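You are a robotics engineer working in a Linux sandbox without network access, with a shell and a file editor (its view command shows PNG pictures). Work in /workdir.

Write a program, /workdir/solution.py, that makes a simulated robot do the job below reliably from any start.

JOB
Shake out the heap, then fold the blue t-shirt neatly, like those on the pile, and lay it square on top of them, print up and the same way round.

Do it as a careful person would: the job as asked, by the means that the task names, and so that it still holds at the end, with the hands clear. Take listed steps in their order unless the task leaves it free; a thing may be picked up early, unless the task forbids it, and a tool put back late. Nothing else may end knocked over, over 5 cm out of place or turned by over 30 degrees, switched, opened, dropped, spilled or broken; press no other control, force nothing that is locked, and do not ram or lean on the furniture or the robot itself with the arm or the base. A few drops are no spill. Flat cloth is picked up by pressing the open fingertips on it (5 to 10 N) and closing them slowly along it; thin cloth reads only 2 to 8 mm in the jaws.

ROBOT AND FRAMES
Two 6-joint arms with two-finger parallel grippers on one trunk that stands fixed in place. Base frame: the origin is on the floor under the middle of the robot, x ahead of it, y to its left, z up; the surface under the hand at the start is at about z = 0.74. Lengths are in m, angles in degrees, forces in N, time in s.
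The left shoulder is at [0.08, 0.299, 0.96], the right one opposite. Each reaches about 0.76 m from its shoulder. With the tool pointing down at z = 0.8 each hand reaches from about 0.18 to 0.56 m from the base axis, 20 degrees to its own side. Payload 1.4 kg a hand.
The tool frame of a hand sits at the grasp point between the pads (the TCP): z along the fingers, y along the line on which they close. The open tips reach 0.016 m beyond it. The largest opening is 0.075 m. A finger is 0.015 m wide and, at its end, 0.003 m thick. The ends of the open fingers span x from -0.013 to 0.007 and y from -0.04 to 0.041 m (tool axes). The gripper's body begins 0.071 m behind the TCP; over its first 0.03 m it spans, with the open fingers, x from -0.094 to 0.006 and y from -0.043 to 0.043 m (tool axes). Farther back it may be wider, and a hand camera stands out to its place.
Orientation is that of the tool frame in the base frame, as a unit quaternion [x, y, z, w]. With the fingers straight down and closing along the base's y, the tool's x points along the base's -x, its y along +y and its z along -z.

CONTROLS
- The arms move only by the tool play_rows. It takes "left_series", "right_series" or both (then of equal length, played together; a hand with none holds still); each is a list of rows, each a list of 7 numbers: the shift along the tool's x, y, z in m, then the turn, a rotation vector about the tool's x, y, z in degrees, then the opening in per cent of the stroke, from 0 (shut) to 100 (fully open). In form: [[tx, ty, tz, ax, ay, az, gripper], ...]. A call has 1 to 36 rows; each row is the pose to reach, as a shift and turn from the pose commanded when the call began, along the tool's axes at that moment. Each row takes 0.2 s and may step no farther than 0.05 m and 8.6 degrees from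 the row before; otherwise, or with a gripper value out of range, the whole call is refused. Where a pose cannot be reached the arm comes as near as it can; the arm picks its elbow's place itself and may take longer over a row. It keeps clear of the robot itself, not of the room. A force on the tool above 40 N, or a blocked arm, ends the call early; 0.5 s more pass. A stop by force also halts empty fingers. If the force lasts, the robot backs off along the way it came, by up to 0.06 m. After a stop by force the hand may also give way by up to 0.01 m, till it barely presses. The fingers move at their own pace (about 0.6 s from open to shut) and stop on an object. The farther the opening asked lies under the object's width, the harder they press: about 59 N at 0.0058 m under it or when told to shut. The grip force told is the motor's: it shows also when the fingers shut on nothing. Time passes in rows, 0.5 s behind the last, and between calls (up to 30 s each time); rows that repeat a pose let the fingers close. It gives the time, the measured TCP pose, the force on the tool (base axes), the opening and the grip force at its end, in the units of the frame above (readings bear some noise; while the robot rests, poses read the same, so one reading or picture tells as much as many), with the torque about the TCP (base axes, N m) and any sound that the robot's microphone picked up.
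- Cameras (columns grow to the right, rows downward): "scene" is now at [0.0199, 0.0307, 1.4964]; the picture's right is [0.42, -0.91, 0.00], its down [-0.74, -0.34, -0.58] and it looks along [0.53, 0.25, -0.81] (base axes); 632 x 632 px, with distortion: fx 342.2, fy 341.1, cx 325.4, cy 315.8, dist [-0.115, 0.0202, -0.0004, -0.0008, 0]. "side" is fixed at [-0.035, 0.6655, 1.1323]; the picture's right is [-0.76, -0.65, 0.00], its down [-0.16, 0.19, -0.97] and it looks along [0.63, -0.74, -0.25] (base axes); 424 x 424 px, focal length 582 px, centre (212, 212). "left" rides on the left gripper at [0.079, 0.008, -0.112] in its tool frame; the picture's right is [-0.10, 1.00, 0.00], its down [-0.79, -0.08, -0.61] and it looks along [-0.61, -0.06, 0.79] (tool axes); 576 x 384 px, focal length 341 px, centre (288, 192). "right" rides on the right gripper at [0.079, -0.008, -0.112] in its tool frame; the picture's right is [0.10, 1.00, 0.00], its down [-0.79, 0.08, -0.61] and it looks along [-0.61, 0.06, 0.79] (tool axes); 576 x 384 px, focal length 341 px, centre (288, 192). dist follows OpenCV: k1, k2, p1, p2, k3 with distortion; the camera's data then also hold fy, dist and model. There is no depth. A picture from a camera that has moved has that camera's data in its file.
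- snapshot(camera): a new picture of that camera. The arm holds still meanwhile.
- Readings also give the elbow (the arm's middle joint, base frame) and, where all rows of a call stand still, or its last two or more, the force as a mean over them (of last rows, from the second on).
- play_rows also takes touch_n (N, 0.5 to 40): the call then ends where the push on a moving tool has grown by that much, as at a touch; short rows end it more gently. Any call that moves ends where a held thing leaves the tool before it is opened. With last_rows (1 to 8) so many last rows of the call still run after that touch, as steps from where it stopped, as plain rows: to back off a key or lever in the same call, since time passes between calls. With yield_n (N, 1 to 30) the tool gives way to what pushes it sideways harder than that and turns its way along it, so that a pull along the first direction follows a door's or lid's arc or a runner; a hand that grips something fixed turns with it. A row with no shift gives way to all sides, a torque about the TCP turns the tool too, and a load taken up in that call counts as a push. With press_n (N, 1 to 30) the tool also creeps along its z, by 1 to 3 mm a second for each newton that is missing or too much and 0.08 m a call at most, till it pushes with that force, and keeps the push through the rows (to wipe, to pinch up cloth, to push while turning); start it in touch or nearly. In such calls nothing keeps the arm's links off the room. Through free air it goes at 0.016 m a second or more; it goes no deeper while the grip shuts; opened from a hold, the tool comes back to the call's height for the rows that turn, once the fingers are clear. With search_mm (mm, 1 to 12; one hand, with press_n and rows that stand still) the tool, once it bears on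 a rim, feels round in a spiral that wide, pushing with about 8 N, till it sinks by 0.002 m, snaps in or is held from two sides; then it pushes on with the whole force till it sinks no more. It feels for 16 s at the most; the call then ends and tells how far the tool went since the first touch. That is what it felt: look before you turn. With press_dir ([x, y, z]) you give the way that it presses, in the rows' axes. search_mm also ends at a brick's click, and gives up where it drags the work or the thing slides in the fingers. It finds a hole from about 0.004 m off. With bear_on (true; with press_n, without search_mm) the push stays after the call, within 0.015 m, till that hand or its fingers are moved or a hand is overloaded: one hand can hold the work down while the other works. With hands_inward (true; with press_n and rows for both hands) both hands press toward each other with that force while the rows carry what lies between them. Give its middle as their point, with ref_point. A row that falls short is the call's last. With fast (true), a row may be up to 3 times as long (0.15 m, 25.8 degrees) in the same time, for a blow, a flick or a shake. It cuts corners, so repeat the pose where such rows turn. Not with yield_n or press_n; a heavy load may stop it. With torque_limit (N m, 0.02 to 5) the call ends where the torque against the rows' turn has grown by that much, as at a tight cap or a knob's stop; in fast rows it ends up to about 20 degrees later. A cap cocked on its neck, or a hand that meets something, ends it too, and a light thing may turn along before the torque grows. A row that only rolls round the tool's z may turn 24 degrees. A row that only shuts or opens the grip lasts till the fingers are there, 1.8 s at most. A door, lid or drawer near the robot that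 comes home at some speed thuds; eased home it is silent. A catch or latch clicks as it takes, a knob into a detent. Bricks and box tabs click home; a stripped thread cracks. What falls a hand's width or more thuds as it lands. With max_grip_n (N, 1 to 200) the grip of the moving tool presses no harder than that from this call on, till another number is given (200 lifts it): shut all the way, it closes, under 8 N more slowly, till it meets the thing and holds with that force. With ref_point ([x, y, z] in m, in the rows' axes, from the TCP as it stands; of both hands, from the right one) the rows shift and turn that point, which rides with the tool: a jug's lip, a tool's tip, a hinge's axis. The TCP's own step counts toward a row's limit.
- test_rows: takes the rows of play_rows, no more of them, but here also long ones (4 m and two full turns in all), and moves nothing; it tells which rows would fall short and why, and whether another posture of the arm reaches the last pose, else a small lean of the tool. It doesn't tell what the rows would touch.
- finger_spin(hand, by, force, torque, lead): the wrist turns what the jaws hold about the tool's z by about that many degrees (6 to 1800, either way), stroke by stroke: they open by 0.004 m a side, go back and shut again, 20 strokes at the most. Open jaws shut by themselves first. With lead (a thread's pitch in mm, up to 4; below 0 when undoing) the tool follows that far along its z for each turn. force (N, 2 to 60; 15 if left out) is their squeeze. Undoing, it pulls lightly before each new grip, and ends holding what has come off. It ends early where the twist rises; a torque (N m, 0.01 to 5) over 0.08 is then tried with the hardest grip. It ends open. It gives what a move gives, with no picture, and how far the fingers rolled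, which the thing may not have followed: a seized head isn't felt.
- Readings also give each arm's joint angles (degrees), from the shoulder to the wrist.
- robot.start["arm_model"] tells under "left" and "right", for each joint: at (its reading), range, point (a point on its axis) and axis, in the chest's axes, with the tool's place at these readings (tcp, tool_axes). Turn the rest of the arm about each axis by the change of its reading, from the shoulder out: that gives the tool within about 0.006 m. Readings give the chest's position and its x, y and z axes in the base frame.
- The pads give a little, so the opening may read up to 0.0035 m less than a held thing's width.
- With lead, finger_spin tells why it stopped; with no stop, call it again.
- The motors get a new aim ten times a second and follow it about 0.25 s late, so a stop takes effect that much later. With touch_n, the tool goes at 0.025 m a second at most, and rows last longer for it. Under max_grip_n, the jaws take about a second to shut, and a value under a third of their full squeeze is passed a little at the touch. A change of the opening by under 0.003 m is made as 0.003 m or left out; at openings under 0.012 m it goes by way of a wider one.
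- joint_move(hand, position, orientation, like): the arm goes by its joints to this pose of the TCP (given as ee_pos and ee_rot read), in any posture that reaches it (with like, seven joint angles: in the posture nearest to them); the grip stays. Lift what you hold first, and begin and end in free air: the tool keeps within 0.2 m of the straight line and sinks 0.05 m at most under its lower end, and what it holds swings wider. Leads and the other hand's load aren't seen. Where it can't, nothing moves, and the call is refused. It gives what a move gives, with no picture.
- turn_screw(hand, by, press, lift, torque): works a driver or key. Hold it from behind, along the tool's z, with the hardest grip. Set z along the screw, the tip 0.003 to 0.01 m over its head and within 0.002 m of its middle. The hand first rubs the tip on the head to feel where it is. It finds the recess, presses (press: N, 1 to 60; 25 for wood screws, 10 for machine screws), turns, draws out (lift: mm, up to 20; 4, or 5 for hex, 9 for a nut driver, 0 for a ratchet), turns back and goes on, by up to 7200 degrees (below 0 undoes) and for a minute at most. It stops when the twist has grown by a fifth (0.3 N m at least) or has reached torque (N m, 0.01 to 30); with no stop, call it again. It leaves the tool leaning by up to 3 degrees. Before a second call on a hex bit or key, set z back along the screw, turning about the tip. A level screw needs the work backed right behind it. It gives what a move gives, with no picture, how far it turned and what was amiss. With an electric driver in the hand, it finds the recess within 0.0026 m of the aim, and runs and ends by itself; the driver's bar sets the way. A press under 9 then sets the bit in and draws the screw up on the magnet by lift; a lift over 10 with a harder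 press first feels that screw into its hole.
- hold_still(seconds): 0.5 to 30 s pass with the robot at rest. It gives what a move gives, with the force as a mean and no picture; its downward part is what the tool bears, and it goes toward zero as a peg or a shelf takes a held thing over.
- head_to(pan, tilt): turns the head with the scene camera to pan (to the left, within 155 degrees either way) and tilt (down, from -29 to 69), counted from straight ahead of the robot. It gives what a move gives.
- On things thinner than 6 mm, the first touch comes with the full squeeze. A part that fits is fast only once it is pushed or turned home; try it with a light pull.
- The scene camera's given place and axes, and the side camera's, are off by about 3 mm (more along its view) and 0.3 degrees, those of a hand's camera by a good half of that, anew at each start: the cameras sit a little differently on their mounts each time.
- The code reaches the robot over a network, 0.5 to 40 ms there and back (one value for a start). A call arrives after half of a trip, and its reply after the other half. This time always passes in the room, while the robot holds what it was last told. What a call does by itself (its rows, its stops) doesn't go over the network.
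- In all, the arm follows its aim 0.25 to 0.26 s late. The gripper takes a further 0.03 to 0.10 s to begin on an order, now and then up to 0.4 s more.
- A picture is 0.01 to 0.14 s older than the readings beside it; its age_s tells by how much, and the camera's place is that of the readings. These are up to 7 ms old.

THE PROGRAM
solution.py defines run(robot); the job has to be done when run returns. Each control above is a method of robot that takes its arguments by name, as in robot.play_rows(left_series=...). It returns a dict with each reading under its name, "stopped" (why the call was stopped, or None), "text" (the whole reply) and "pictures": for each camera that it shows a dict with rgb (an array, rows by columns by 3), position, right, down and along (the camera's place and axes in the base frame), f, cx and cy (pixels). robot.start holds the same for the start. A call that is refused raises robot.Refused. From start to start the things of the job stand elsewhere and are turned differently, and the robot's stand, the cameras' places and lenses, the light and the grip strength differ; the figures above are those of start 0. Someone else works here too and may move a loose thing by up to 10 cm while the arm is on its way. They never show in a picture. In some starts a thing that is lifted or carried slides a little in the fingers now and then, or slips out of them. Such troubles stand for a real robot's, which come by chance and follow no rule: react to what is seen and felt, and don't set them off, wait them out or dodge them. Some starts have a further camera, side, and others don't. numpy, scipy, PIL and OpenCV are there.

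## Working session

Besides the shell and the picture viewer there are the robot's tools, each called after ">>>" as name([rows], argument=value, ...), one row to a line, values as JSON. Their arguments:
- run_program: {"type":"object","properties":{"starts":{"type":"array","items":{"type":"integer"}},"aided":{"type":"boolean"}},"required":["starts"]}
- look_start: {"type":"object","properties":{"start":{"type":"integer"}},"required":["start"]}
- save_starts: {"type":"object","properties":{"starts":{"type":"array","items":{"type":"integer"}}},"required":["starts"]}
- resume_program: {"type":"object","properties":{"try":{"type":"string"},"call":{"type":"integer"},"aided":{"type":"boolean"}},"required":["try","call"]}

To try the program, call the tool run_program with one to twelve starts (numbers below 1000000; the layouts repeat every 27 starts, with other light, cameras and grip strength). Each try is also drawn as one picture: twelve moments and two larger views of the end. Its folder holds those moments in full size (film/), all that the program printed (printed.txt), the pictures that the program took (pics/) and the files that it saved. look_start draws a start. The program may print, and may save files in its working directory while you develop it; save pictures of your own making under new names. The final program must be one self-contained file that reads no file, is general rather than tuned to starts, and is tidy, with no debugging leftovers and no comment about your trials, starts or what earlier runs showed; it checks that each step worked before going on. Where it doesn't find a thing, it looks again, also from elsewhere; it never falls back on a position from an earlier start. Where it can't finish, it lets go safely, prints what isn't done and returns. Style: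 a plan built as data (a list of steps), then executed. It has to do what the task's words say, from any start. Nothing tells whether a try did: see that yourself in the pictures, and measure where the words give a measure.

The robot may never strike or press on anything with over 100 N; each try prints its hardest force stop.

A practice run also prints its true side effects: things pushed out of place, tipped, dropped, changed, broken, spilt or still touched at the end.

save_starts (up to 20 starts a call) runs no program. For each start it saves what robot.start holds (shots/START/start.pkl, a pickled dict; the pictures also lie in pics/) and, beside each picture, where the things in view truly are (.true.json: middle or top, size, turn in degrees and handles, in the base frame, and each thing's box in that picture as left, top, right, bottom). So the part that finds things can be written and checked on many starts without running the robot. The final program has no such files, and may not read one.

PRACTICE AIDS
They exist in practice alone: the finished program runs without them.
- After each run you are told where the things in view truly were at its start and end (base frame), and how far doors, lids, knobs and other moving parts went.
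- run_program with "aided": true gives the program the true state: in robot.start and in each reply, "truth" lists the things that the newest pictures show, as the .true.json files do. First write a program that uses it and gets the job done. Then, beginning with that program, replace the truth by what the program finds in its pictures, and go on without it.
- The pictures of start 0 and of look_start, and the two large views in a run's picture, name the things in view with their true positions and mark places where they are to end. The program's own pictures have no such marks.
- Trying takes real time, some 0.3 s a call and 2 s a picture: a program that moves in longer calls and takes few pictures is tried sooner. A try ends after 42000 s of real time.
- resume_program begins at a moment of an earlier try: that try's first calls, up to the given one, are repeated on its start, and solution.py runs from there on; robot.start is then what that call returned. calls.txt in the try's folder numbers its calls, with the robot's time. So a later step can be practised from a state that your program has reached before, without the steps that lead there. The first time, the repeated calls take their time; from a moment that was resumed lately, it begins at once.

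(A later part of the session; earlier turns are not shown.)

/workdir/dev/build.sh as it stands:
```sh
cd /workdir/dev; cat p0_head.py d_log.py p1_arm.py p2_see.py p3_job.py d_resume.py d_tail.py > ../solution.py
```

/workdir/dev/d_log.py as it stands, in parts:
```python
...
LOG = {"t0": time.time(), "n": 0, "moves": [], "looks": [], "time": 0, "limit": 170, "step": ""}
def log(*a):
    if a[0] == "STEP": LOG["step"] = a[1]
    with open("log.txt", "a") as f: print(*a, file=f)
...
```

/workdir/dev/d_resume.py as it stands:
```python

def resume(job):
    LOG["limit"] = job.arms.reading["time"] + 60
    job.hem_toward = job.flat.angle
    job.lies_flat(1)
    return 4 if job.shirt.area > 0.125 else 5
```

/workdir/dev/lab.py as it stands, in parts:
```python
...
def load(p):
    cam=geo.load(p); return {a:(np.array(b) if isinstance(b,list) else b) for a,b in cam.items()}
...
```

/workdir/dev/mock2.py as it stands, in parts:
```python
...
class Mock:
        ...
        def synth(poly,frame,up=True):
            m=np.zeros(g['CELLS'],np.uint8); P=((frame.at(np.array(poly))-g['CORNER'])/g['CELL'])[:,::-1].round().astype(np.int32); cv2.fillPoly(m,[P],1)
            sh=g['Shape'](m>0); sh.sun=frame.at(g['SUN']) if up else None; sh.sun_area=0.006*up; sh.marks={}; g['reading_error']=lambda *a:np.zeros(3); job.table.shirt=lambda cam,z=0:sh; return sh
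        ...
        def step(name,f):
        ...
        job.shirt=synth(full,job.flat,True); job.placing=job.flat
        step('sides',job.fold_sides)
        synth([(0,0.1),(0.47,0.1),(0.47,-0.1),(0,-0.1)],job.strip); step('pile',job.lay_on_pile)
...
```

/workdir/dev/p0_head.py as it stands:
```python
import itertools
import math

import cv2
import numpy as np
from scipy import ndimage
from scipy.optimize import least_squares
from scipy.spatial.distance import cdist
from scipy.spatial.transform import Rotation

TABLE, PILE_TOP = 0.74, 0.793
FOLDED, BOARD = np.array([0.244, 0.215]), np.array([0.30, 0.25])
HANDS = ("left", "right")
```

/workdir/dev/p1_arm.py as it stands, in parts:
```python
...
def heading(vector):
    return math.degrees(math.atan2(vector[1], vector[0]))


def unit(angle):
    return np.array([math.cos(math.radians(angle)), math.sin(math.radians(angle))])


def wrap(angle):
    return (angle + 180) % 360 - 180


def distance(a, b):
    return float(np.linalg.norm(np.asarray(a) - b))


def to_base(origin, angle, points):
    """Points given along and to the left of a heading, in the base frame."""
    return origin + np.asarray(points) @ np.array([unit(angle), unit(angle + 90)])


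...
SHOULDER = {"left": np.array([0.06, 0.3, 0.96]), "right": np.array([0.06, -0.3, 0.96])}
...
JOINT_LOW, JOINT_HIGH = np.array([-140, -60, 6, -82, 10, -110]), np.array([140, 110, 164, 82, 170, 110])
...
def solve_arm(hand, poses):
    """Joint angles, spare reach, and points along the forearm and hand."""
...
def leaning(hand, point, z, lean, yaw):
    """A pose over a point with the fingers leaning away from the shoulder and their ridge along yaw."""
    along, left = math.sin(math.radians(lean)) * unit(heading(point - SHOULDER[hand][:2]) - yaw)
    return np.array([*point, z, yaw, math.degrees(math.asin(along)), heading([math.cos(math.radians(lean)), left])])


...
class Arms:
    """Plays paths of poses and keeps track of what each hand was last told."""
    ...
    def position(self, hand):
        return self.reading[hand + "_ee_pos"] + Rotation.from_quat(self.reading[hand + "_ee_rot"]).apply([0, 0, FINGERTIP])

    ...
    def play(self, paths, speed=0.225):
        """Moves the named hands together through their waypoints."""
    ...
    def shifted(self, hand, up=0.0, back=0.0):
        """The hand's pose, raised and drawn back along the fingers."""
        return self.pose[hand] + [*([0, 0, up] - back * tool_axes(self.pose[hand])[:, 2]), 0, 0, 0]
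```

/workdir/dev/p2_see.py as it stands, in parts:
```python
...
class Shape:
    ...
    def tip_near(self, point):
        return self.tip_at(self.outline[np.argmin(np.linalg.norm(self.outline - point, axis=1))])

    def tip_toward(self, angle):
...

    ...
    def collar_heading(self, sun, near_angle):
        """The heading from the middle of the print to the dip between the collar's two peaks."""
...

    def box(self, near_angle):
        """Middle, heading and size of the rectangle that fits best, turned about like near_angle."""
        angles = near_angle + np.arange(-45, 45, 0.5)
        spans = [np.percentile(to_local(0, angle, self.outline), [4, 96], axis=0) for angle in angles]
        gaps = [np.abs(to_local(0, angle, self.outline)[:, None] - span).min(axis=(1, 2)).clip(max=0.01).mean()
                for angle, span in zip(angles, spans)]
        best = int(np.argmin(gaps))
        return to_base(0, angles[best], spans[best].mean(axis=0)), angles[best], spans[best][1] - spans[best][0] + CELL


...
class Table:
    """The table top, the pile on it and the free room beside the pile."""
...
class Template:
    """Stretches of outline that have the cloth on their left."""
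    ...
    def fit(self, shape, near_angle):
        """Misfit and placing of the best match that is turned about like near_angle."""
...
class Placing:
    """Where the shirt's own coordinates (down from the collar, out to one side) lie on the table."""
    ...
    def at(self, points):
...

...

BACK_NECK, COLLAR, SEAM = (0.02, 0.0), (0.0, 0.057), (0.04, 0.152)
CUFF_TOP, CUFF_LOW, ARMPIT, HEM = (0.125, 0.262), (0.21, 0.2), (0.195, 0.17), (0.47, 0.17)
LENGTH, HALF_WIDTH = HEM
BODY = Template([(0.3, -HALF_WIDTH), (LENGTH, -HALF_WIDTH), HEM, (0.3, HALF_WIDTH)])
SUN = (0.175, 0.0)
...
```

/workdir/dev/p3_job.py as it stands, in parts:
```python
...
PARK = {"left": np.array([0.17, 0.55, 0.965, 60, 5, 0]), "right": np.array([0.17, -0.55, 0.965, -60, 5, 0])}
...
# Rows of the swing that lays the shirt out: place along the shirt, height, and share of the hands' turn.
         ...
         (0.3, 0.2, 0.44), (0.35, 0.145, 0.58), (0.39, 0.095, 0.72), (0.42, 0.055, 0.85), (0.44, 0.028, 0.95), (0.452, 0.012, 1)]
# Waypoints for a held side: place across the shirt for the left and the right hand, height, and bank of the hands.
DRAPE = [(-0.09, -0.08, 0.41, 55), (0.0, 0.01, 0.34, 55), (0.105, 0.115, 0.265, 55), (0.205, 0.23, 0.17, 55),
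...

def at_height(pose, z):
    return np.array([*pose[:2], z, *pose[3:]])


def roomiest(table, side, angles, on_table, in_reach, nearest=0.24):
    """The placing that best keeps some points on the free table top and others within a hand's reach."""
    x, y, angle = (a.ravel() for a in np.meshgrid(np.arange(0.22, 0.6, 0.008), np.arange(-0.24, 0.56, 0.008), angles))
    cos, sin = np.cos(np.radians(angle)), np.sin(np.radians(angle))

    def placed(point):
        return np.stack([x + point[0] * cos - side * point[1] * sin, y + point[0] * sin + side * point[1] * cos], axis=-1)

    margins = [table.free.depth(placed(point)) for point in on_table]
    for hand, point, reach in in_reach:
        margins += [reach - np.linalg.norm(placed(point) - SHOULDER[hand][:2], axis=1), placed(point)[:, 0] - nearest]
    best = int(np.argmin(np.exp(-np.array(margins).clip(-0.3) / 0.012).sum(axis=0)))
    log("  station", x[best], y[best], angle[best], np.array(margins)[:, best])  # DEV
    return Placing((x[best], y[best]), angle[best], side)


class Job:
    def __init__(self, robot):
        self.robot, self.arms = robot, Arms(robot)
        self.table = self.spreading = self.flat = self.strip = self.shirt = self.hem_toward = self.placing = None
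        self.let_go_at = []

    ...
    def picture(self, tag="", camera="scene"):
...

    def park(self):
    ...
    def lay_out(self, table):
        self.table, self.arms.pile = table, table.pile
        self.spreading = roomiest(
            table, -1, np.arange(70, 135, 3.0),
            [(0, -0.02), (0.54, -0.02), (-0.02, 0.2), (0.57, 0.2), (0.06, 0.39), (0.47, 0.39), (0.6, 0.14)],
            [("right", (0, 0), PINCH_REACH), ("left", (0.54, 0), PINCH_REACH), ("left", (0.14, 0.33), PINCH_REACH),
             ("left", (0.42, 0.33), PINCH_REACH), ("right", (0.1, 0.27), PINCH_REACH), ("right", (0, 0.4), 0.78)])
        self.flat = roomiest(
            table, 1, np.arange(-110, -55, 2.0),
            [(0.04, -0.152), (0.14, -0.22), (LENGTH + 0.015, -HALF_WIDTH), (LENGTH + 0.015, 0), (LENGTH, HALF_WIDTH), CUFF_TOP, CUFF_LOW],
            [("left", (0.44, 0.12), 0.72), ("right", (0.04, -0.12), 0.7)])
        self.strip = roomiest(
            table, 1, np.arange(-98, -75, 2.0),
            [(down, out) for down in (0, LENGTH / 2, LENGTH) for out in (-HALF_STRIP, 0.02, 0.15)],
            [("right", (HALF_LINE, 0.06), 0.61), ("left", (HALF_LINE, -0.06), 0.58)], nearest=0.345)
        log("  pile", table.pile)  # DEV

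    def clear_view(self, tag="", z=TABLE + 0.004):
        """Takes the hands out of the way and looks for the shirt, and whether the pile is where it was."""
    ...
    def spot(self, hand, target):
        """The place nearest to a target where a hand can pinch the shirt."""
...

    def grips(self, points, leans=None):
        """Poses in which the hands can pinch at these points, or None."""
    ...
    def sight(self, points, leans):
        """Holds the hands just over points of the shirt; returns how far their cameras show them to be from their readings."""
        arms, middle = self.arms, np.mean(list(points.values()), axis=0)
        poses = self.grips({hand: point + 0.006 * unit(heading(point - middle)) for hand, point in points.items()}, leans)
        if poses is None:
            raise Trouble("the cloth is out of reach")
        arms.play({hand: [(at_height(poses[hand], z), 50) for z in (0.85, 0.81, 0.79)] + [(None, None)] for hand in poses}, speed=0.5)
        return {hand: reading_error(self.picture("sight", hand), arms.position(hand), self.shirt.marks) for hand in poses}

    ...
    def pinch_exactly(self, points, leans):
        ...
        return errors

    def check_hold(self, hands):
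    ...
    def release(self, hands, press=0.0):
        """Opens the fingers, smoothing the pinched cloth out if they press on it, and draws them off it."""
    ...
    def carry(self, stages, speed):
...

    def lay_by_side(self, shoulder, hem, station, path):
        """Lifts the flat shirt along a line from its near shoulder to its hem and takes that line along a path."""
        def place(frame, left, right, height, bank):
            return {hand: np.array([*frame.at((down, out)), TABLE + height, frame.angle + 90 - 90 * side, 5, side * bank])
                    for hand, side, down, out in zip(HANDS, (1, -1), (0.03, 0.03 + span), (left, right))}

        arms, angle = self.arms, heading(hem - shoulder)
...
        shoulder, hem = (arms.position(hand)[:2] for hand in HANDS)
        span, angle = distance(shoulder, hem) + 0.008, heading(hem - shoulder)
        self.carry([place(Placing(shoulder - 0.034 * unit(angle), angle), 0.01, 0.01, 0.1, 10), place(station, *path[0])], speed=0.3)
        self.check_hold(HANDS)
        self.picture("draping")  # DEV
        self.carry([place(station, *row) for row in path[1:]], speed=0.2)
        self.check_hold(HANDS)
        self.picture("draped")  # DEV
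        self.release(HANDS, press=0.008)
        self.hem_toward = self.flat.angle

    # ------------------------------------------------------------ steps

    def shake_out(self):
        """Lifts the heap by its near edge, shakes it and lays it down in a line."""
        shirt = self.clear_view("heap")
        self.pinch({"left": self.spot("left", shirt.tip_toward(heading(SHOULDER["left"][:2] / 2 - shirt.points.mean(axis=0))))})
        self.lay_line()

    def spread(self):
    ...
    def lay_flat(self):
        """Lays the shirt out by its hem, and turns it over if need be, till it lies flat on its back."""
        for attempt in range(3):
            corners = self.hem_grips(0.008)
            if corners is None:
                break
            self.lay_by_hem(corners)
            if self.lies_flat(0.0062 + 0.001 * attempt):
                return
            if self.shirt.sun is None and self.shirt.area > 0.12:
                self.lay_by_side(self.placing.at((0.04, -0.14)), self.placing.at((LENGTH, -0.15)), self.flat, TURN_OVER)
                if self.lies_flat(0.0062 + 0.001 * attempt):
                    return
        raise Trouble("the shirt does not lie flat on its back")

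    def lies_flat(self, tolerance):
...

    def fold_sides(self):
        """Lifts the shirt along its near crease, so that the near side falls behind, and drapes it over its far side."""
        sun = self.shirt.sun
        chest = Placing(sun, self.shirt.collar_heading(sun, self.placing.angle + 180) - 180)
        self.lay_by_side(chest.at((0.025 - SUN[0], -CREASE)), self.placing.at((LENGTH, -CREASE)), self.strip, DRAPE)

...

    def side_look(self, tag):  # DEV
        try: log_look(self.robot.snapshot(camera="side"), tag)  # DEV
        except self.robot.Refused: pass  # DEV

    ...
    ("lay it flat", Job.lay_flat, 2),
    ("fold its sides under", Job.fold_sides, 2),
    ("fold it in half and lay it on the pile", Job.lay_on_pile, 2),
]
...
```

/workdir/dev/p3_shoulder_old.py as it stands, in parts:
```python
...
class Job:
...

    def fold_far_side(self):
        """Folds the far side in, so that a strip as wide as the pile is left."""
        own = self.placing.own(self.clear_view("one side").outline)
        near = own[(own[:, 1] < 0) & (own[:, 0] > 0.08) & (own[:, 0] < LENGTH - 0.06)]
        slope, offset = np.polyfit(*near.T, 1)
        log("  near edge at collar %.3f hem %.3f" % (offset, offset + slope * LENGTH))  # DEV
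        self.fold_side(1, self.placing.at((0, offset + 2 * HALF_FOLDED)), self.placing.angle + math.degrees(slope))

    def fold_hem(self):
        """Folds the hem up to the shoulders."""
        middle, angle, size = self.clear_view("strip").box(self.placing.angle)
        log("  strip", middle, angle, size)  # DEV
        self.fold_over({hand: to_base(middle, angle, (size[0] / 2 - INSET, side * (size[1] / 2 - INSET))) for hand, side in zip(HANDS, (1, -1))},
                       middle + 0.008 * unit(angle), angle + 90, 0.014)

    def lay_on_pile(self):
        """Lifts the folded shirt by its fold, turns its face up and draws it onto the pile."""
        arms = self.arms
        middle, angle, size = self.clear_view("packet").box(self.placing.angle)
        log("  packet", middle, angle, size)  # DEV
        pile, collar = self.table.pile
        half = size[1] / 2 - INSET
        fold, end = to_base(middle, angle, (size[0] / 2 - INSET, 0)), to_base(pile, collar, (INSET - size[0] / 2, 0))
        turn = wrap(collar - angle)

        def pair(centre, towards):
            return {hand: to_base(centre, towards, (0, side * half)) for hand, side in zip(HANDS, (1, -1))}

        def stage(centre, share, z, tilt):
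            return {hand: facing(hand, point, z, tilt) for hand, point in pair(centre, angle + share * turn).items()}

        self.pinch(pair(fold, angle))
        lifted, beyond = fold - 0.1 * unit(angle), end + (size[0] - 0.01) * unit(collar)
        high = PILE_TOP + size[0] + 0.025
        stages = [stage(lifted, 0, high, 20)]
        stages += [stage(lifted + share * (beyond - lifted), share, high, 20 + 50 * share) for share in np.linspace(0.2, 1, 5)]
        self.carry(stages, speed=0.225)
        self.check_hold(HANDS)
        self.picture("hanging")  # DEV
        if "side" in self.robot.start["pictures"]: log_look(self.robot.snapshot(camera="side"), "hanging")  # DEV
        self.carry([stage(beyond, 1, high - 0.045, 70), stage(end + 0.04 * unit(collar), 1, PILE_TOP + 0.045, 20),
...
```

View /workdir/tmp/a.jpg

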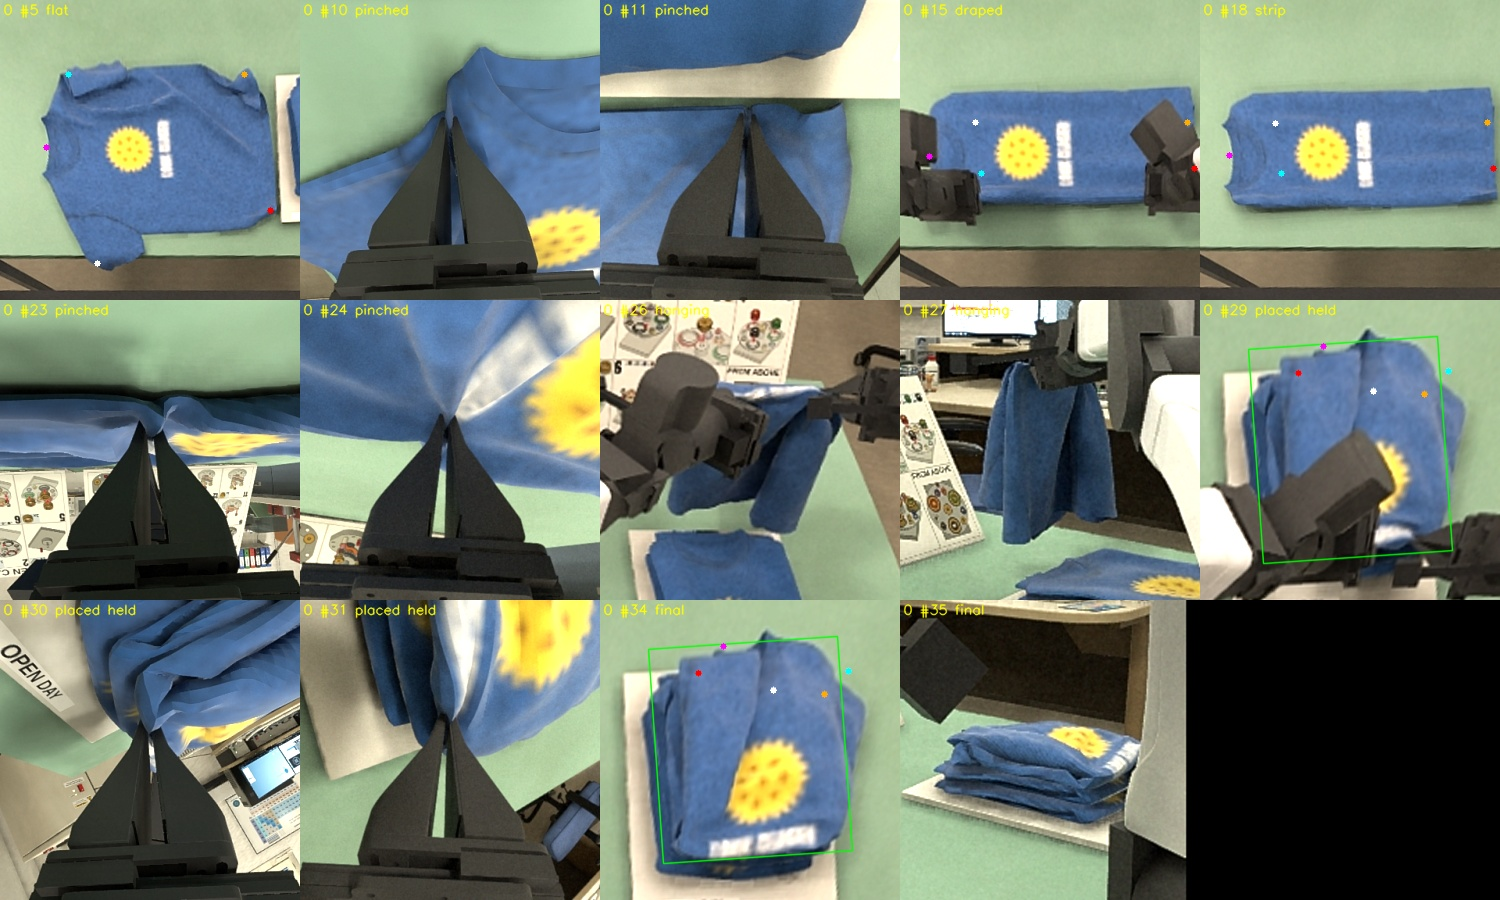

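```bash
cd /workdir && ls keep/survey | tr '\n' ' '; cat > tmp/k5.py <<'E'
exec(open('/workdir/dev/lab.py').read())
import json
class R: start=pickle.load(open('/workdir/shots/0/start.pkl','rb'))
A=Arms(R)
piles={}
for st in range(27):
    t=[t for f in glob.glob(f'/workdir/shots/{st}/pics/*.true.json') for t in json.load(open(f))['things'] if t['name']=='folded blue t-shirt' and t['centre'][2]>0.775]
    if t: piles[st]=(np.array(t[0]['centre'][:2]),(t[0]['yaw']+180)%180-90)
    elif os.path.exists(f'/workdir/keep/survey/{st}.png'): piles[st]=Table(load(f'/workdir/keep/survey/{st}.png')).pile
pickle.dump(piles,open('/workdir/dev/piles.pkl','wb'))
BODYP=np.array([[x,y,z] for x in(-0.094,0.006) for y in(-0.043,0.043) for z in(-0.087,-0.16)])
def reach(z,roll):
    best=0
    for lean in range(20,95,2):
        R0=Rotation.from_euler('ZXY',[0,0,180-lean],degrees=True)*Rotation.from_euler('z',roll,degrees=True)
        if z+R0.apply(BODYP)[:,2].min()<0.818: continue
        yaw,bank,p=R0.as_euler('ZXY',degrees=True)
        r=np.arange(0.6,0.82,0.002); P=np.array([[0.06+a,0.3,z,yaw,wrap(180-p),bank] for a in r])
        j,sp,_=solve_arm('left',P); ok=(sp>0.004)&np.all((j>JOINT_LOW)&(j<JOINT_HIGH),axis=1)
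        if ok.any() and r[ok].max()>best: best=r[ok].max(); bl=lean
    return round(best,3),bl
for z in(0.815,0.83,0.85,0.87,0.9): print(z,[reach(z,r) for r in(0,45,75,90,105)])
for st,(c,a) in piles.items():
    L,Rr=to_base(c,a,[(0.08,0.07),(0.08,-0.07)])
    print(st,c,round(a),'%.3f %.3f'%(distance(L,SHOULDER['left'][:2]),distance(Rr,SHOULDER['right'][:2])))
E
python3 tmp/k5.py
```

```text
0.json 0.png 1.json 1.png 10.json 10.png 11.json 11.png 13.json 13.png 2.json 2.png 3.json 3.png 4.json 4.png 5.json 5.png 6.json 6.png 7.json 7.png 8.json 8.png 0.815 [(np.float64(0.776), 84), (np.float64(0.752), 66), (np.float64(0.746), 60), (np.float64(0.752), 60), (np.float64(0.734), 50)]
0.83 [(np.float64(0.78), 86), (np.float64(0.768), 74), (np.float64(0.766), 70), (np.float64(0.768), 70), (np.float64(0.754), 58)]
0.85 [(np.float64(0.784), 90), (np.float64(0.78), 84), (np.float64(0.778), 80), (np.float64(0.778), 78), (np.float64(0.772), 68)]
0.87 [(np.float64(0.786), 90), (np.float64(0.784), 88), (np.float64(0.782), 86), (np.float64(0.78), 78), (np.float64(0.78), 76)]
0.9 [(np.float64(0.788), 90), (np.float64(0.786), 88), (np.float64(0.784), 86), (np.float64(0.784), 84), (np.float64(0.784), 80)]
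0 [ 0.491 -0.302] 4 0.730 0.520
1 [ 0.435 -0.306] -14 0.729 0.446
2 [ 0.433 -0.323] -23 0.757 0.436
3 [ 0.489 -0.269] 11 0.692 0.521
4 [ 0.392 -0.326] -1 0.694 0.422
5 [ 0.4  -0.28] -2 0.664 0.421
6 [ 0.441 -0.328] -19 0.759 0.450
7 [ 0.476 -0.274] 11 0.687 0.509
8 [ 0.705 -0.126] 34 0.746 0.767
9 [ 0.409 -0.284] -8 0.684 0.423
10 [ 0.401 -0.295] -4 0.680 0.422
11 [ 0.44  -0.289] 9 0.677 0.472
12 [ 0.468 -0.272] 14 0.674 0.503
13 [ 0.728 -0.138] 45 0.752 0.792
14 [ 0.394 -0.287] 0 0.662 0.418
15 [ 0.73  -0.143] 59 0.734 0.794
16 [ 0.498 -0.261] 26 0.666 0.541
17 [ 0.472 -0.29 ] 12 0.694 0.507
18 [ 0.397 -0.284] 0 0.662 0.420
19 [ 0.465 -0.294] 1 0.712 0.490
20 [ 0.437 -0.294] -3 0.701 0.458
21 [ 0.437 -0.292] 20 0.657 0.477
22 [ 0.443 -0.306] 0 0.708 0.469
23 [ 0.723 -0.091] 37 0.742 0.795
24 [ 0.45  -0.296] -2 0.709 0.473
26 [ 0.439 -0.287] 14 0.666 0.475<sys>:0: UserWarning: Gimbal lock detected. Setting third angle to zero since it is not possible to uniquely determine all angles.
```

```bash
cd /workdir && cp dev/p3_job.py dev/p3_020_old.py && python3 - <<'E'
f='dev/p3_job.py'
s=open(f).read()
a=s.index('# Waypoints for a held side'); b=s.index('def at_height')
s=s[:a]+'''# Waypoints for turning the shirt over by a held line: way still to go, height, and bank of the hands.
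TURN_OVER = [(0.37, 0.47, 55), (0.27, 0.38, 55), (0.15, 0.26, 55), (0.05, 0.12, 55), (0.0, 0.025, 50)]
TURN_FOLDED = [(0.42, 0.39, 50), (0.3, 0.29, 45), (0.15, 0.165, 30), (0.06, 0.08, 20), (0.0, 0.012, 15)]
GATHER = 0.017
TUNE = {}


'''+s[b:]
s=s.replace("CREASE, HALF_STRIP, HALF_LINE = 0.095, 0.1, 0.248","CREASE, HALF_STRIP = 0.1, 0.103")
a=s.index('        self.strip = roomiest('); b=s.index('        log("  pile"')
s=s[:a]+'''        self.face_down = roomiest(
            table, 1, np.arange(-104, -50, 2.0), [(0, 0.11), (LENGTH, 0.11), (LENGTH, 0), (LENGTH, -HALF_WIDTH), (0.13, -0.25)],
            [("left", (0.03, CREASE), 0.62), ("right", (0.45, CREASE), 0.62), ("left", (0.03, -0.26), 0.6)])
        self.strip = roomiest(
            table, 1, self.face_down.angle + np.arange(-4, 5, 2.0), [(0, -0.11), (LENGTH, 0.11), (LENGTH, 0), (LENGTH, -HALF_WIDTH)],
            [("right", (0.035, -0.08), 0.66), ("left", (0.35, 0.08), 0.61), ("left", (0.14, -0.2), 0.6)])
'''+s[b:]
s=s.replace("self.flat = self.strip =","self.flat = self.face_down = self.strip =")
a=s.index('    def lay_by_side('); b=s.index('    # ------------------------------------------------------------ steps')
s=s[:a]+'''    def turn_over(self, shoulder, hem, line, path):
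        """Lifts the flat shirt along a line from its near shoulder to its hem and lays it down with that line on the far side."""
        def place(frame, out, height, bank):
            return along_crease({"left": frame.at((0.03, out)), "right": frame.at((0.03 + span, out))}, frame.angle, height, bank)

        arms, angle = self.arms, heading(hem - shoulder)
        self.pinch_exactly({"left": self.spot("left", shoulder), "right": self.spot("right", hem)}, {"left": (angle, 5), "right": (angle + 180, 5)})
        shoulder, hem = (arms.position(hand)[:2] for hand in HANDS)
        span, angle = distance(shoulder, hem) + 0.008, heading(hem - shoulder)
        stages = [place(line, -way, height, bank) for way, height, bank in path]
        self.carry([place(Placing(shoulder - 0.034 * unit(angle), angle), 0.01, 0.1, 10), stages[0]], speed=0.3)
        self.check_hold(HANDS)
        self.picture("draping")  # DEV
        self.carry(stages[1:], speed=0.2)
        self.check_hold(HANDS)
        self.release(HANDS, press=0.008)
        self.hem_toward = self.flat.angle

'''+s[b:]
s=s.replace("self.lay_by_side(self.placing.at((0.04, -0.14)), self.placing.at((LENGTH, -0.15)), self.flat, TURN_OVER)","self.turn_over(*self.placing.at([(0.04, -0.14), (LENGTH, -0.15)]), self.flat.moved(0, 0.21), TURN_OVER)")
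s=s.replace('''def roomiest(''','''def along_crease(points, angle, height, bank):
    """Poses of hands that face each other and hold a ridge that runs along a heading."""
    return {hand: np.array([*points[hand], TABLE + np.broadcast_to(height, 2)[k], angle + 180 * k, 5, bank * (1 - 2 * k)]) for k, hand in enumerate(HANDS)}


def roomiest(''')
a=s.index('    def fold_sides('); b=s.index('    def side_look(')
s=s[:a]+'''    def fold_far_side(self):
        """Lifts the shirt along a crease, so that the side beyond it falls behind, and lays it on its face."""
        sun = self.shirt.sun
        chest = Placing(sun, self.shirt.collar_heading(sun, self.placing.angle + 180) - 180)
        self.turn_over(chest.at((0.025 - SUN[0], -CREASE)), self.placing.at((LENGTH, 0.005 - CREASE)), self.face_down.moved(0, CREASE), TURN_FOLDED)

    def fold_near_side(self):
        """Takes the near cuff and hem corner, draws the shirt closer by them and turns that side over onto the back."""
        shirt = self.clear_view("one side", TABLE + 0.006)
        misfit, body = ONE_SIDE.fit(shirt, self.face_down.angle)
        points = {"left": self.spot("left", shirt.tip_toward(body.angle - 100)),
                  "right": self.spot("right", shirt.tip_near(body.at((LENGTH + 0.01, -HALF_WIDTH - 0.01))))}
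        own = np.array([body.own(points[hand]) for hand in HANDS])
        log("  one side misfit %.4f" % misfit, body.origin, body.angle, own)  # DEV
        errors = self.pinch_exactly(points, {"left": (body.angle, 5), "right": (body.angle + 180, 5)})
        creases = np.array([HALF_STRIP, HALF_STRIP - 0.006])
        radii = -own[:, 1] - creases - GATHER

        def turned(frame, by):
            out = -creases - radii * math.cos(math.radians(by))
            return along_crease({hand: frame.at((own[k, 0] + 0.004 * (2 * k - 1), out[k])) - errors[hand][:2] for k, hand in enumerate(HANDS)},
                                frame.angle, 0.014 + (0.006 + 0.6 * radii) * math.sin(math.radians(by)), -10)

        strip = self.strip.moved(self.strip.own(body.origin)[0], 0)
        self.carry([turned(body, 0), turned(strip, 0), turned(strip, 0)] + [turned(strip, by) for by in range(30, 181, 30)], speed=0.15)
        self.check_hold(HANDS)
        self.picture("draped")  # DEV
        self.release(HANDS, press=0.006)

    def fold_in_half(self):
        """Takes the shoulders, draws the strip along by them and lays them on the corners of the hem."""
        shirt = self.clear_view("strip", TABLE + 0.008)
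        middle, angle, size = shirt.box(self.strip.angle)
        strip = Placing(middle, angle)
        top, hem = np.percentile(strip.own(shirt.outline)[:, 0], [5, 95])
        shoulders, corners = shirt.inside_edges(strip, top + 0.024, 0.022), shirt.inside_edges(strip, hem - 0.02, 0.022)
        draw = 0.09 * unit(angle + 180)
        landing = {hand: strip.at((hem - 0.02 - 2 * GATHER, strip.own(shoulders[hand] + (sum(corners.values()) - sum(shoulders.values())) / 2)[1])) + draw
                   for hand in HANDS}
        log("  strip", middle, angle, size, top, hem, shoulders, corners, landing)  # DEV
        leans = {"left": (angle + 60, 25), "right": (angle + 75, 25)}
        last_errors = self.sight(landing, leans)
        last = self.grips({hand: landing[hand] - last_errors[hand][:2] for hand in HANDS}, leans)
        self.pinch_exactly(shoulders, {"left": (angle + 60, 8), "right": (angle + 135, 35)})
        first = {hand: self.arms.pose[hand] + [*draw, 0, 0, 0, 0] for hand in HANDS}
        self.carry([{hand: at_height(self.arms.pose[hand], TABLE + 0.015) for hand in HANDS}]
                   + [{hand: at_height(first[hand] + share * (last[hand] - first[hand]), TABLE + height) for hand in HANDS}
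                      for share, height in ((0, 0.025), (0.1, 0.1), (0.3, 0.165), (0.5, 0.18), (0.7, 0.14), (0.9, 0.075), (1, 0.025))], speed=0.2)
        self.check_hold(HANDS)
        self.picture("draped")  # DEV
        self.release(HANDS, press=0.008)

    def lay_on_pile(self):
        """Lifts the packet by the corners of its collar edge and draws it onto the pile."""
        def stage(centre, towards, z, lean):
            return {hand: leaning(hand, to_base(centre, towards, (0, side * span / 2)), z, lean, towards - 90 * side)
                    for hand, side in zip(HANDS, (1, -1))}

        arms, shirt = self.arms, self.clear_view("packet", TABLE + 0.014)
        middle, angle, size = shirt.box(self.strip.angle)
        packet = Placing(middle, angle)
        fold, top = np.percentile(packet.own(shirt.outline)[:, 0], [8, 90])
        points = shirt.inside_edges(packet, top - 0.02, 0.028)
        span = distance(*points.values())
        log("  packet", middle, angle, size, fold, top, points)  # DEV
        self.pinch_exactly(points, {"left": (angle + 65, 25), "right": (angle + 85, 25)})
        (pile, collar), hang, start = self.table.pile, top - fold - 0.035, sum(points.values()) / 2
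        end = to_base(pile, collar, (FOLDED[0] / 2 - 0.045, 0))
        before, high = end - (hang + 0.02) * unit(collar), PILE_TOP + hang + 0.03
        self.carry([{hand: arms.shifted(hand, up=0.05) for hand in HANDS}, stage(start - 0.06 * unit(angle), angle, TABLE + 0.15, 25),
                    stage(start - 0.12 * unit(angle), angle, high, 35)], speed=0.2)
        self.picture("hanging")  # DEV
        self.carry([stage(start + share * (before - start), angle + share * wrap(collar - angle), high, 35) for share in (0.33, 0.67, 1)], speed=0.2)
        self.check_hold(HANDS)
        self.picture("hanging")  # DEV
        self.side_look("hanging")  # DEV
        self.carry([stage(before + u * (end - before), collar, PILE_TOP + 0.025 + (hang - 0.02) * (1 - u**1.4), 35 - 30 * u)
                    for u in np.linspace(0, 1, 7)], speed=0.18)
        self.picture("placed held")  # DEV
        for hand in HANDS: self.picture("placed held", hand)  # DEV
        self.release(HANDS)
        self.park()
        self.picture("final")  # DEV
        self.side_look("final")  # DEV

'''+s[b:]
s=s.replace('''    ("fold its sides under", Job.fold_sides, 2),
    ("fold it in half and lay it on the pile", Job.lay_on_pile, 2),''','''    ("fold its far side in", Job.fold_far_side, 2),
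    ("fold its near side in", Job.fold_near_side, 2),
    ("fold it in half", Job.fold_in_half, 2),
    ("lay it on the pile", Job.lay_on_pile, 2),''')
s=s.replace('''        arms.play({hand: [(at_height(poses[hand], z), 50) for z in (0.85, 0.81, 0.79)]''','''        arms.play({hand: [(at_height(poses[hand], z), 50) for z in (0.85, 0.81, 0.79)]''')
open(f,'w').write(s)
f='dev/p2_see.py'
s=open(f).read()
s=s.replace('''    def box(self, near_angle):''','''    def inside_edges(self, frame, along, inset):
        """For each hand the point that lies so far inside its edge of the region, at one place along a frame."""
        own = frame.own(self.points)
        across = own[np.abs(own[:, 0] - along) < 0.015, 1]
        return {"left": frame.at((along, across.max() - inset)), "right": frame.at((along, across.min() + inset))}

    def box(self, near_angle):''')
s=s.replace('''

BACK_NECK, COLLAR''','''
    def moved(self, down, out):
        return Placing(self.at((down, out)), self.angle, self.side)


BACK_NECK, COLLAR''')
s+='''ONE_SIDE = Template([(0.26, -HALF_WIDTH), (0.34, -HALF_WIDTH)], [(LENGTH, -HALF_WIDTH), (LENGTH, 0.06)], [(0.42, 0.103), (0.08, 0.103)])
'''
open(f,'w').write(s)
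s=open('dev/mock2.py').read()
a=s.index("        step('sides'")
s=s[:a]+'''        step('far',job.fold_far_side)
        synth([(0.02,0),(0,0.057),(0.018,0.103),(0.47,0.103)]+[(a,-b) for a,b in half[::-1]],job.face_down,False); step('near',job.fold_near_side)
        st_=job.strip.moved(job.strip.own(job.face_down.origin)[0],0)
        synth([(0.01,0.1),(0.47,0.1),(0.47,-0.1),(0.01,-0.1)],st_,False); step('half',job.fold_in_half)
        synth([(0,0.1),(0.24,0.1),(0.24,-0.1),(0,-0.1)],g['Placing'](st_.at((0.37,0)),st_.angle+180)); step('pile',job.lay_on_pile)
        print('down',job.face_down.origin.round(2),job.face_down.angle,'strip',job.strip.origin.round(2),job.strip.angle,'pile',job.table.pile[0].round(2),round(job.table.pile[1]))
'''
open('dev/mock2.py','w').write(s)
open('dev/d_resume.py','w').write('''

def resume(job):
    LOG["limit"] = job.arms.reading["time"] + 60
    job.hem_toward = job.flat.angle
    job.lies_flat(1)
    area = job.shirt.area
    return 7 if area < 0.07 else 6 if area < 0.115 else 5 if job.shirt.sun is None else 4
''')
E
sh dev/build.sh; python3 dev/mock2.py 0 far near half pile; python3 dev/mock2.py 1,2,3,4,5,8,13
```

```text
0 survey ok 2s cpu0.4 d0 a6 g35 | 0 far ok 14s cpu0.1 d0 a47 g35 | 
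    r [  0.56  -0.02   0.72 124.64   5.     0.  ] [  0.   0.   0. -42.  21.   0.] 0.309
    r [ 0.56 -0.02  0.85 82.64 26.    0.  ] [ 0.  0.  0. -6.  6.  0.] 0.320
    r [  0.56  -0.02   0.72 124.64   5.     0.  ] [  0.   0.   0. -30.  30.   0.] 0.322
    l [   0.24    0.4     1.13 -100.      5.     50.  ] [  0.   0.   0.  12. -12.  -6.] 0.156
    r [  0.16  -0.02   1.13  80.     5.   -50.  ] [ 0.  0.  0. 12. 12.  0.] 0.156
0 near ok 13s cpu0.3 d0 a6 g35 | 
0 half TROUBLE the cloth is out of reach 7s cpu0.3 d54 a19 g35 | 
    r [  0.36   0.06   0.72 -21.    25.     0.  ] [0. 0. 0. 6. 6. 0.] 0.037
    r [  0.36   0.06   0.85 -15.    31.     0.  ] [ 0.  0.  0.  6. 12.  0.] 0.039
    r [  0.37   0.06   0.72 -21.    25.     0.  ] [0. 0. 0. 6. 6. 0.] 0.036
    r [ 0.39  0.34  0.71 39.   35.    0.  ] [-0.025 -0.048  0.    18.     6.     0.   ] 0.068
    r [  0.36   0.06   0.88 -15.    37.     0.  ] [0. 0. 0. 6. 9. 0.] 0.037
0 pile ok 25s cpu0.5 d0 a64 g34 | 
    r [  0.37   0.04   0.85 -11.    31.     0.  ] [ 0.  0.  0.  6. 12.  0.] 0.038
    r [  0.37   0.04   0.81 -11.    31.     0.  ] [0. 0. 0. 6. 6. 0.] 0.036
    r [  0.37   0.04   0.73 -11.    25.     0.  ] [0. 0. 0. 0. 9. 0.] 0.036
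    l [   0.53    0.09    0.89 -186.    -23.64    8.39] [ 0.  0.  0. 54. 30.  0.] 0.038
    r [ 0.38  0.1   0.89 -6.   13.15 21.45] [ 0.  0.  0.  0.  6. 12.] 0.038
    l [   0.53    0.15    1.03 -186.    -34.15    8.19] [ 0.  0.  0. 54. 30. 12.] 0.034
    r [ 0.39  0.16  1.03 -6.   16.31 31.41] [ 0.  0.  0. -6. 12. 12.] 0.034
    r [ 0.38  0.09  1.03 -2.23 30.68 33.53] [0. 0. 0. 0. 6. 6.] 0.035
    l [  0.34  -0.25   1.03 -85.7   31.95  15.11] [ 0.  0.  0.  0. 12.  6.] 0.044
    l [  0.34  -0.25   1.   -85.7   31.95  15.11] [ 0.  0.  0.  0. 12.  0.] 0.047
    l [  0.38  -0.24   0.99 -85.7   26.74  14.12] [ 0.  0.  0.  0. 12. 12.] 0.040
    l [  0.41  -0.24   0.96 -85.7   21.73  12.67] [ 0.  0.  0. -6. 18. 12.] 0.036
    l [  0.45  -0.24   0.93 -85.7   16.93  10.81] [ 0.  0.  0.  0. 24. 18.] 0.040
    l [  0.49  -0.24   0.9  -85.7   12.34   8.59] [ 0.  0.  0.  0. 36. 12.] 0.059
    l [  0.53  -0.23   0.86 -85.7    7.99   6.03] [  0.   0.   0. -12.  24.  36.] 0.063
    l [  0.56  -0.23   0.82 -85.7    3.87   3.16] [ 0.  0.  0. 30. 57.  0.] 0.083
    l [  0.54  -0.23   0.84 -81.95  42.82  27.46] [0. 0. 0. 0. 6. 6.] 0.074
    l [  0.54  -0.23   0.84 -76.7   46.43  22.6 ] [0. 0. 0. 0. 6. 6.] 0.075
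down [0.56 0.38] -100.0 strip [0.48 0.3 ] -96.0 pile [ 0.49 -0.31] 4
1 survey ok 2s cpu0.3 d0 a6 g35 | 1 far ok 13s cpu0.1 d0 a25 g35 | 1 near ok 13s cpu0.2 d0 a6 g35 | 1 half TROUBLE the cloth is out of reach 8s cpu0.3 d66 a27 g34 | 1 pile ok 25s cpu0.5 d0 a72 g33 | down [0.55 0.38] -104.0 strip [0.48 0.3 ] -100.0 pile [ 0.44 -0.31] -14
2 survey ok 2s cpu0.3 d0 a6 g35 | 2 far ok 14s cpu0.1 d0 a25 g35 | 2 near ok 13s cpu0.3 d0 a6 g35 | 2 half TROUBLE the cloth is out of reach 7s cpu0.3 d60 a19 g35 | 2 pile ok 23s cpu0.5 d0 a81 g33 | down [0.55 0.37] -104.0 strip [0.48 0.29] -100.0 pile [ 0.43 -0.32] -23
3 survey ok 2s cpu0.3 d0 a0 g35 | 3 far ok 14s cpu0.2 d0 a74 g35 | 3 near ok 13s cpu0.3 d0 a6 g35 | 3 half TROUBLE the cloth is out of reach 8s cpu0.3 d72 a43 g35 | 3 pile ok 23s cpu0.5 d0 a68 g33 | down [0.56 0.41] -100.0 strip [0.46 0.33] -96.0 pile [ 0.48 -0.27] 11
4 survey ok 2s cpu0.3 d0 a6 g35 | 4 far ok 13s cpu0.2 d0 a25 g35 | 4 near ok 13s cpu0.3 d0 a6 g35 | 4 half TROUBLE the cloth is out of reach 7s cpu0.3 d48 a25 g34 | 4 pile ok 24s cpu0.6 d0 a71 g29 | down [0.55 0.36] -104.0 strip [0.48 0.29] -100.0 pile [ 0.39 -0.33] 0
5 survey ok 2s cpu0.4 d0 a6 g35 | 5 far ok 13s cpu0.2 d0 a30 g35 | 5 near ok 13s cpu0.3 d0 a6 g35 | 5 half TROUBLE the cloth is out of reach 8s cpu0.3 d72 a40 g35 | 5 pile ok 27s cpu0.6 d0 a131 g34 | down [0.55 0.39] -104.0 strip [0.46 0.31] -100.0 pile [ 0.4  -0.29] 0
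8 survey ok 2s cpu0.3 d0 a6 g35 | 8 far ok 14s cpu0.2 d0 a47 g35 | 8 near ok 14s cpu0.3 d0 a13 g35 | 8 half TROUBLE the cloth is out of reach 8s cpu0.5 d174 a35 g35 | 8 pile ok 31s cpu0.8 d66 a166 g33 | down [0.54 0.48] -104.0 strip [0.58 0.3 ] -100.0 pile [ 0.7  -0.13] 34
13 survey ok 2s cpu0.3 d0 a6 g35 | 13 far ok 14s cpu0.3 d0 a52 g35 | 13 near ok 13s cpu0.3 d0 a18 g35 | 13 half TROUBLE the cloth is out of reach 9s cpu0.5 d180 a68 g35 | 13 pile ok 31s cpu0.8 d96 a168 g34 | down [0.54 0.49] -104.0 strip [0.59 0.3 ] -100.0 pile [ 0.73 -0.14] 45
```

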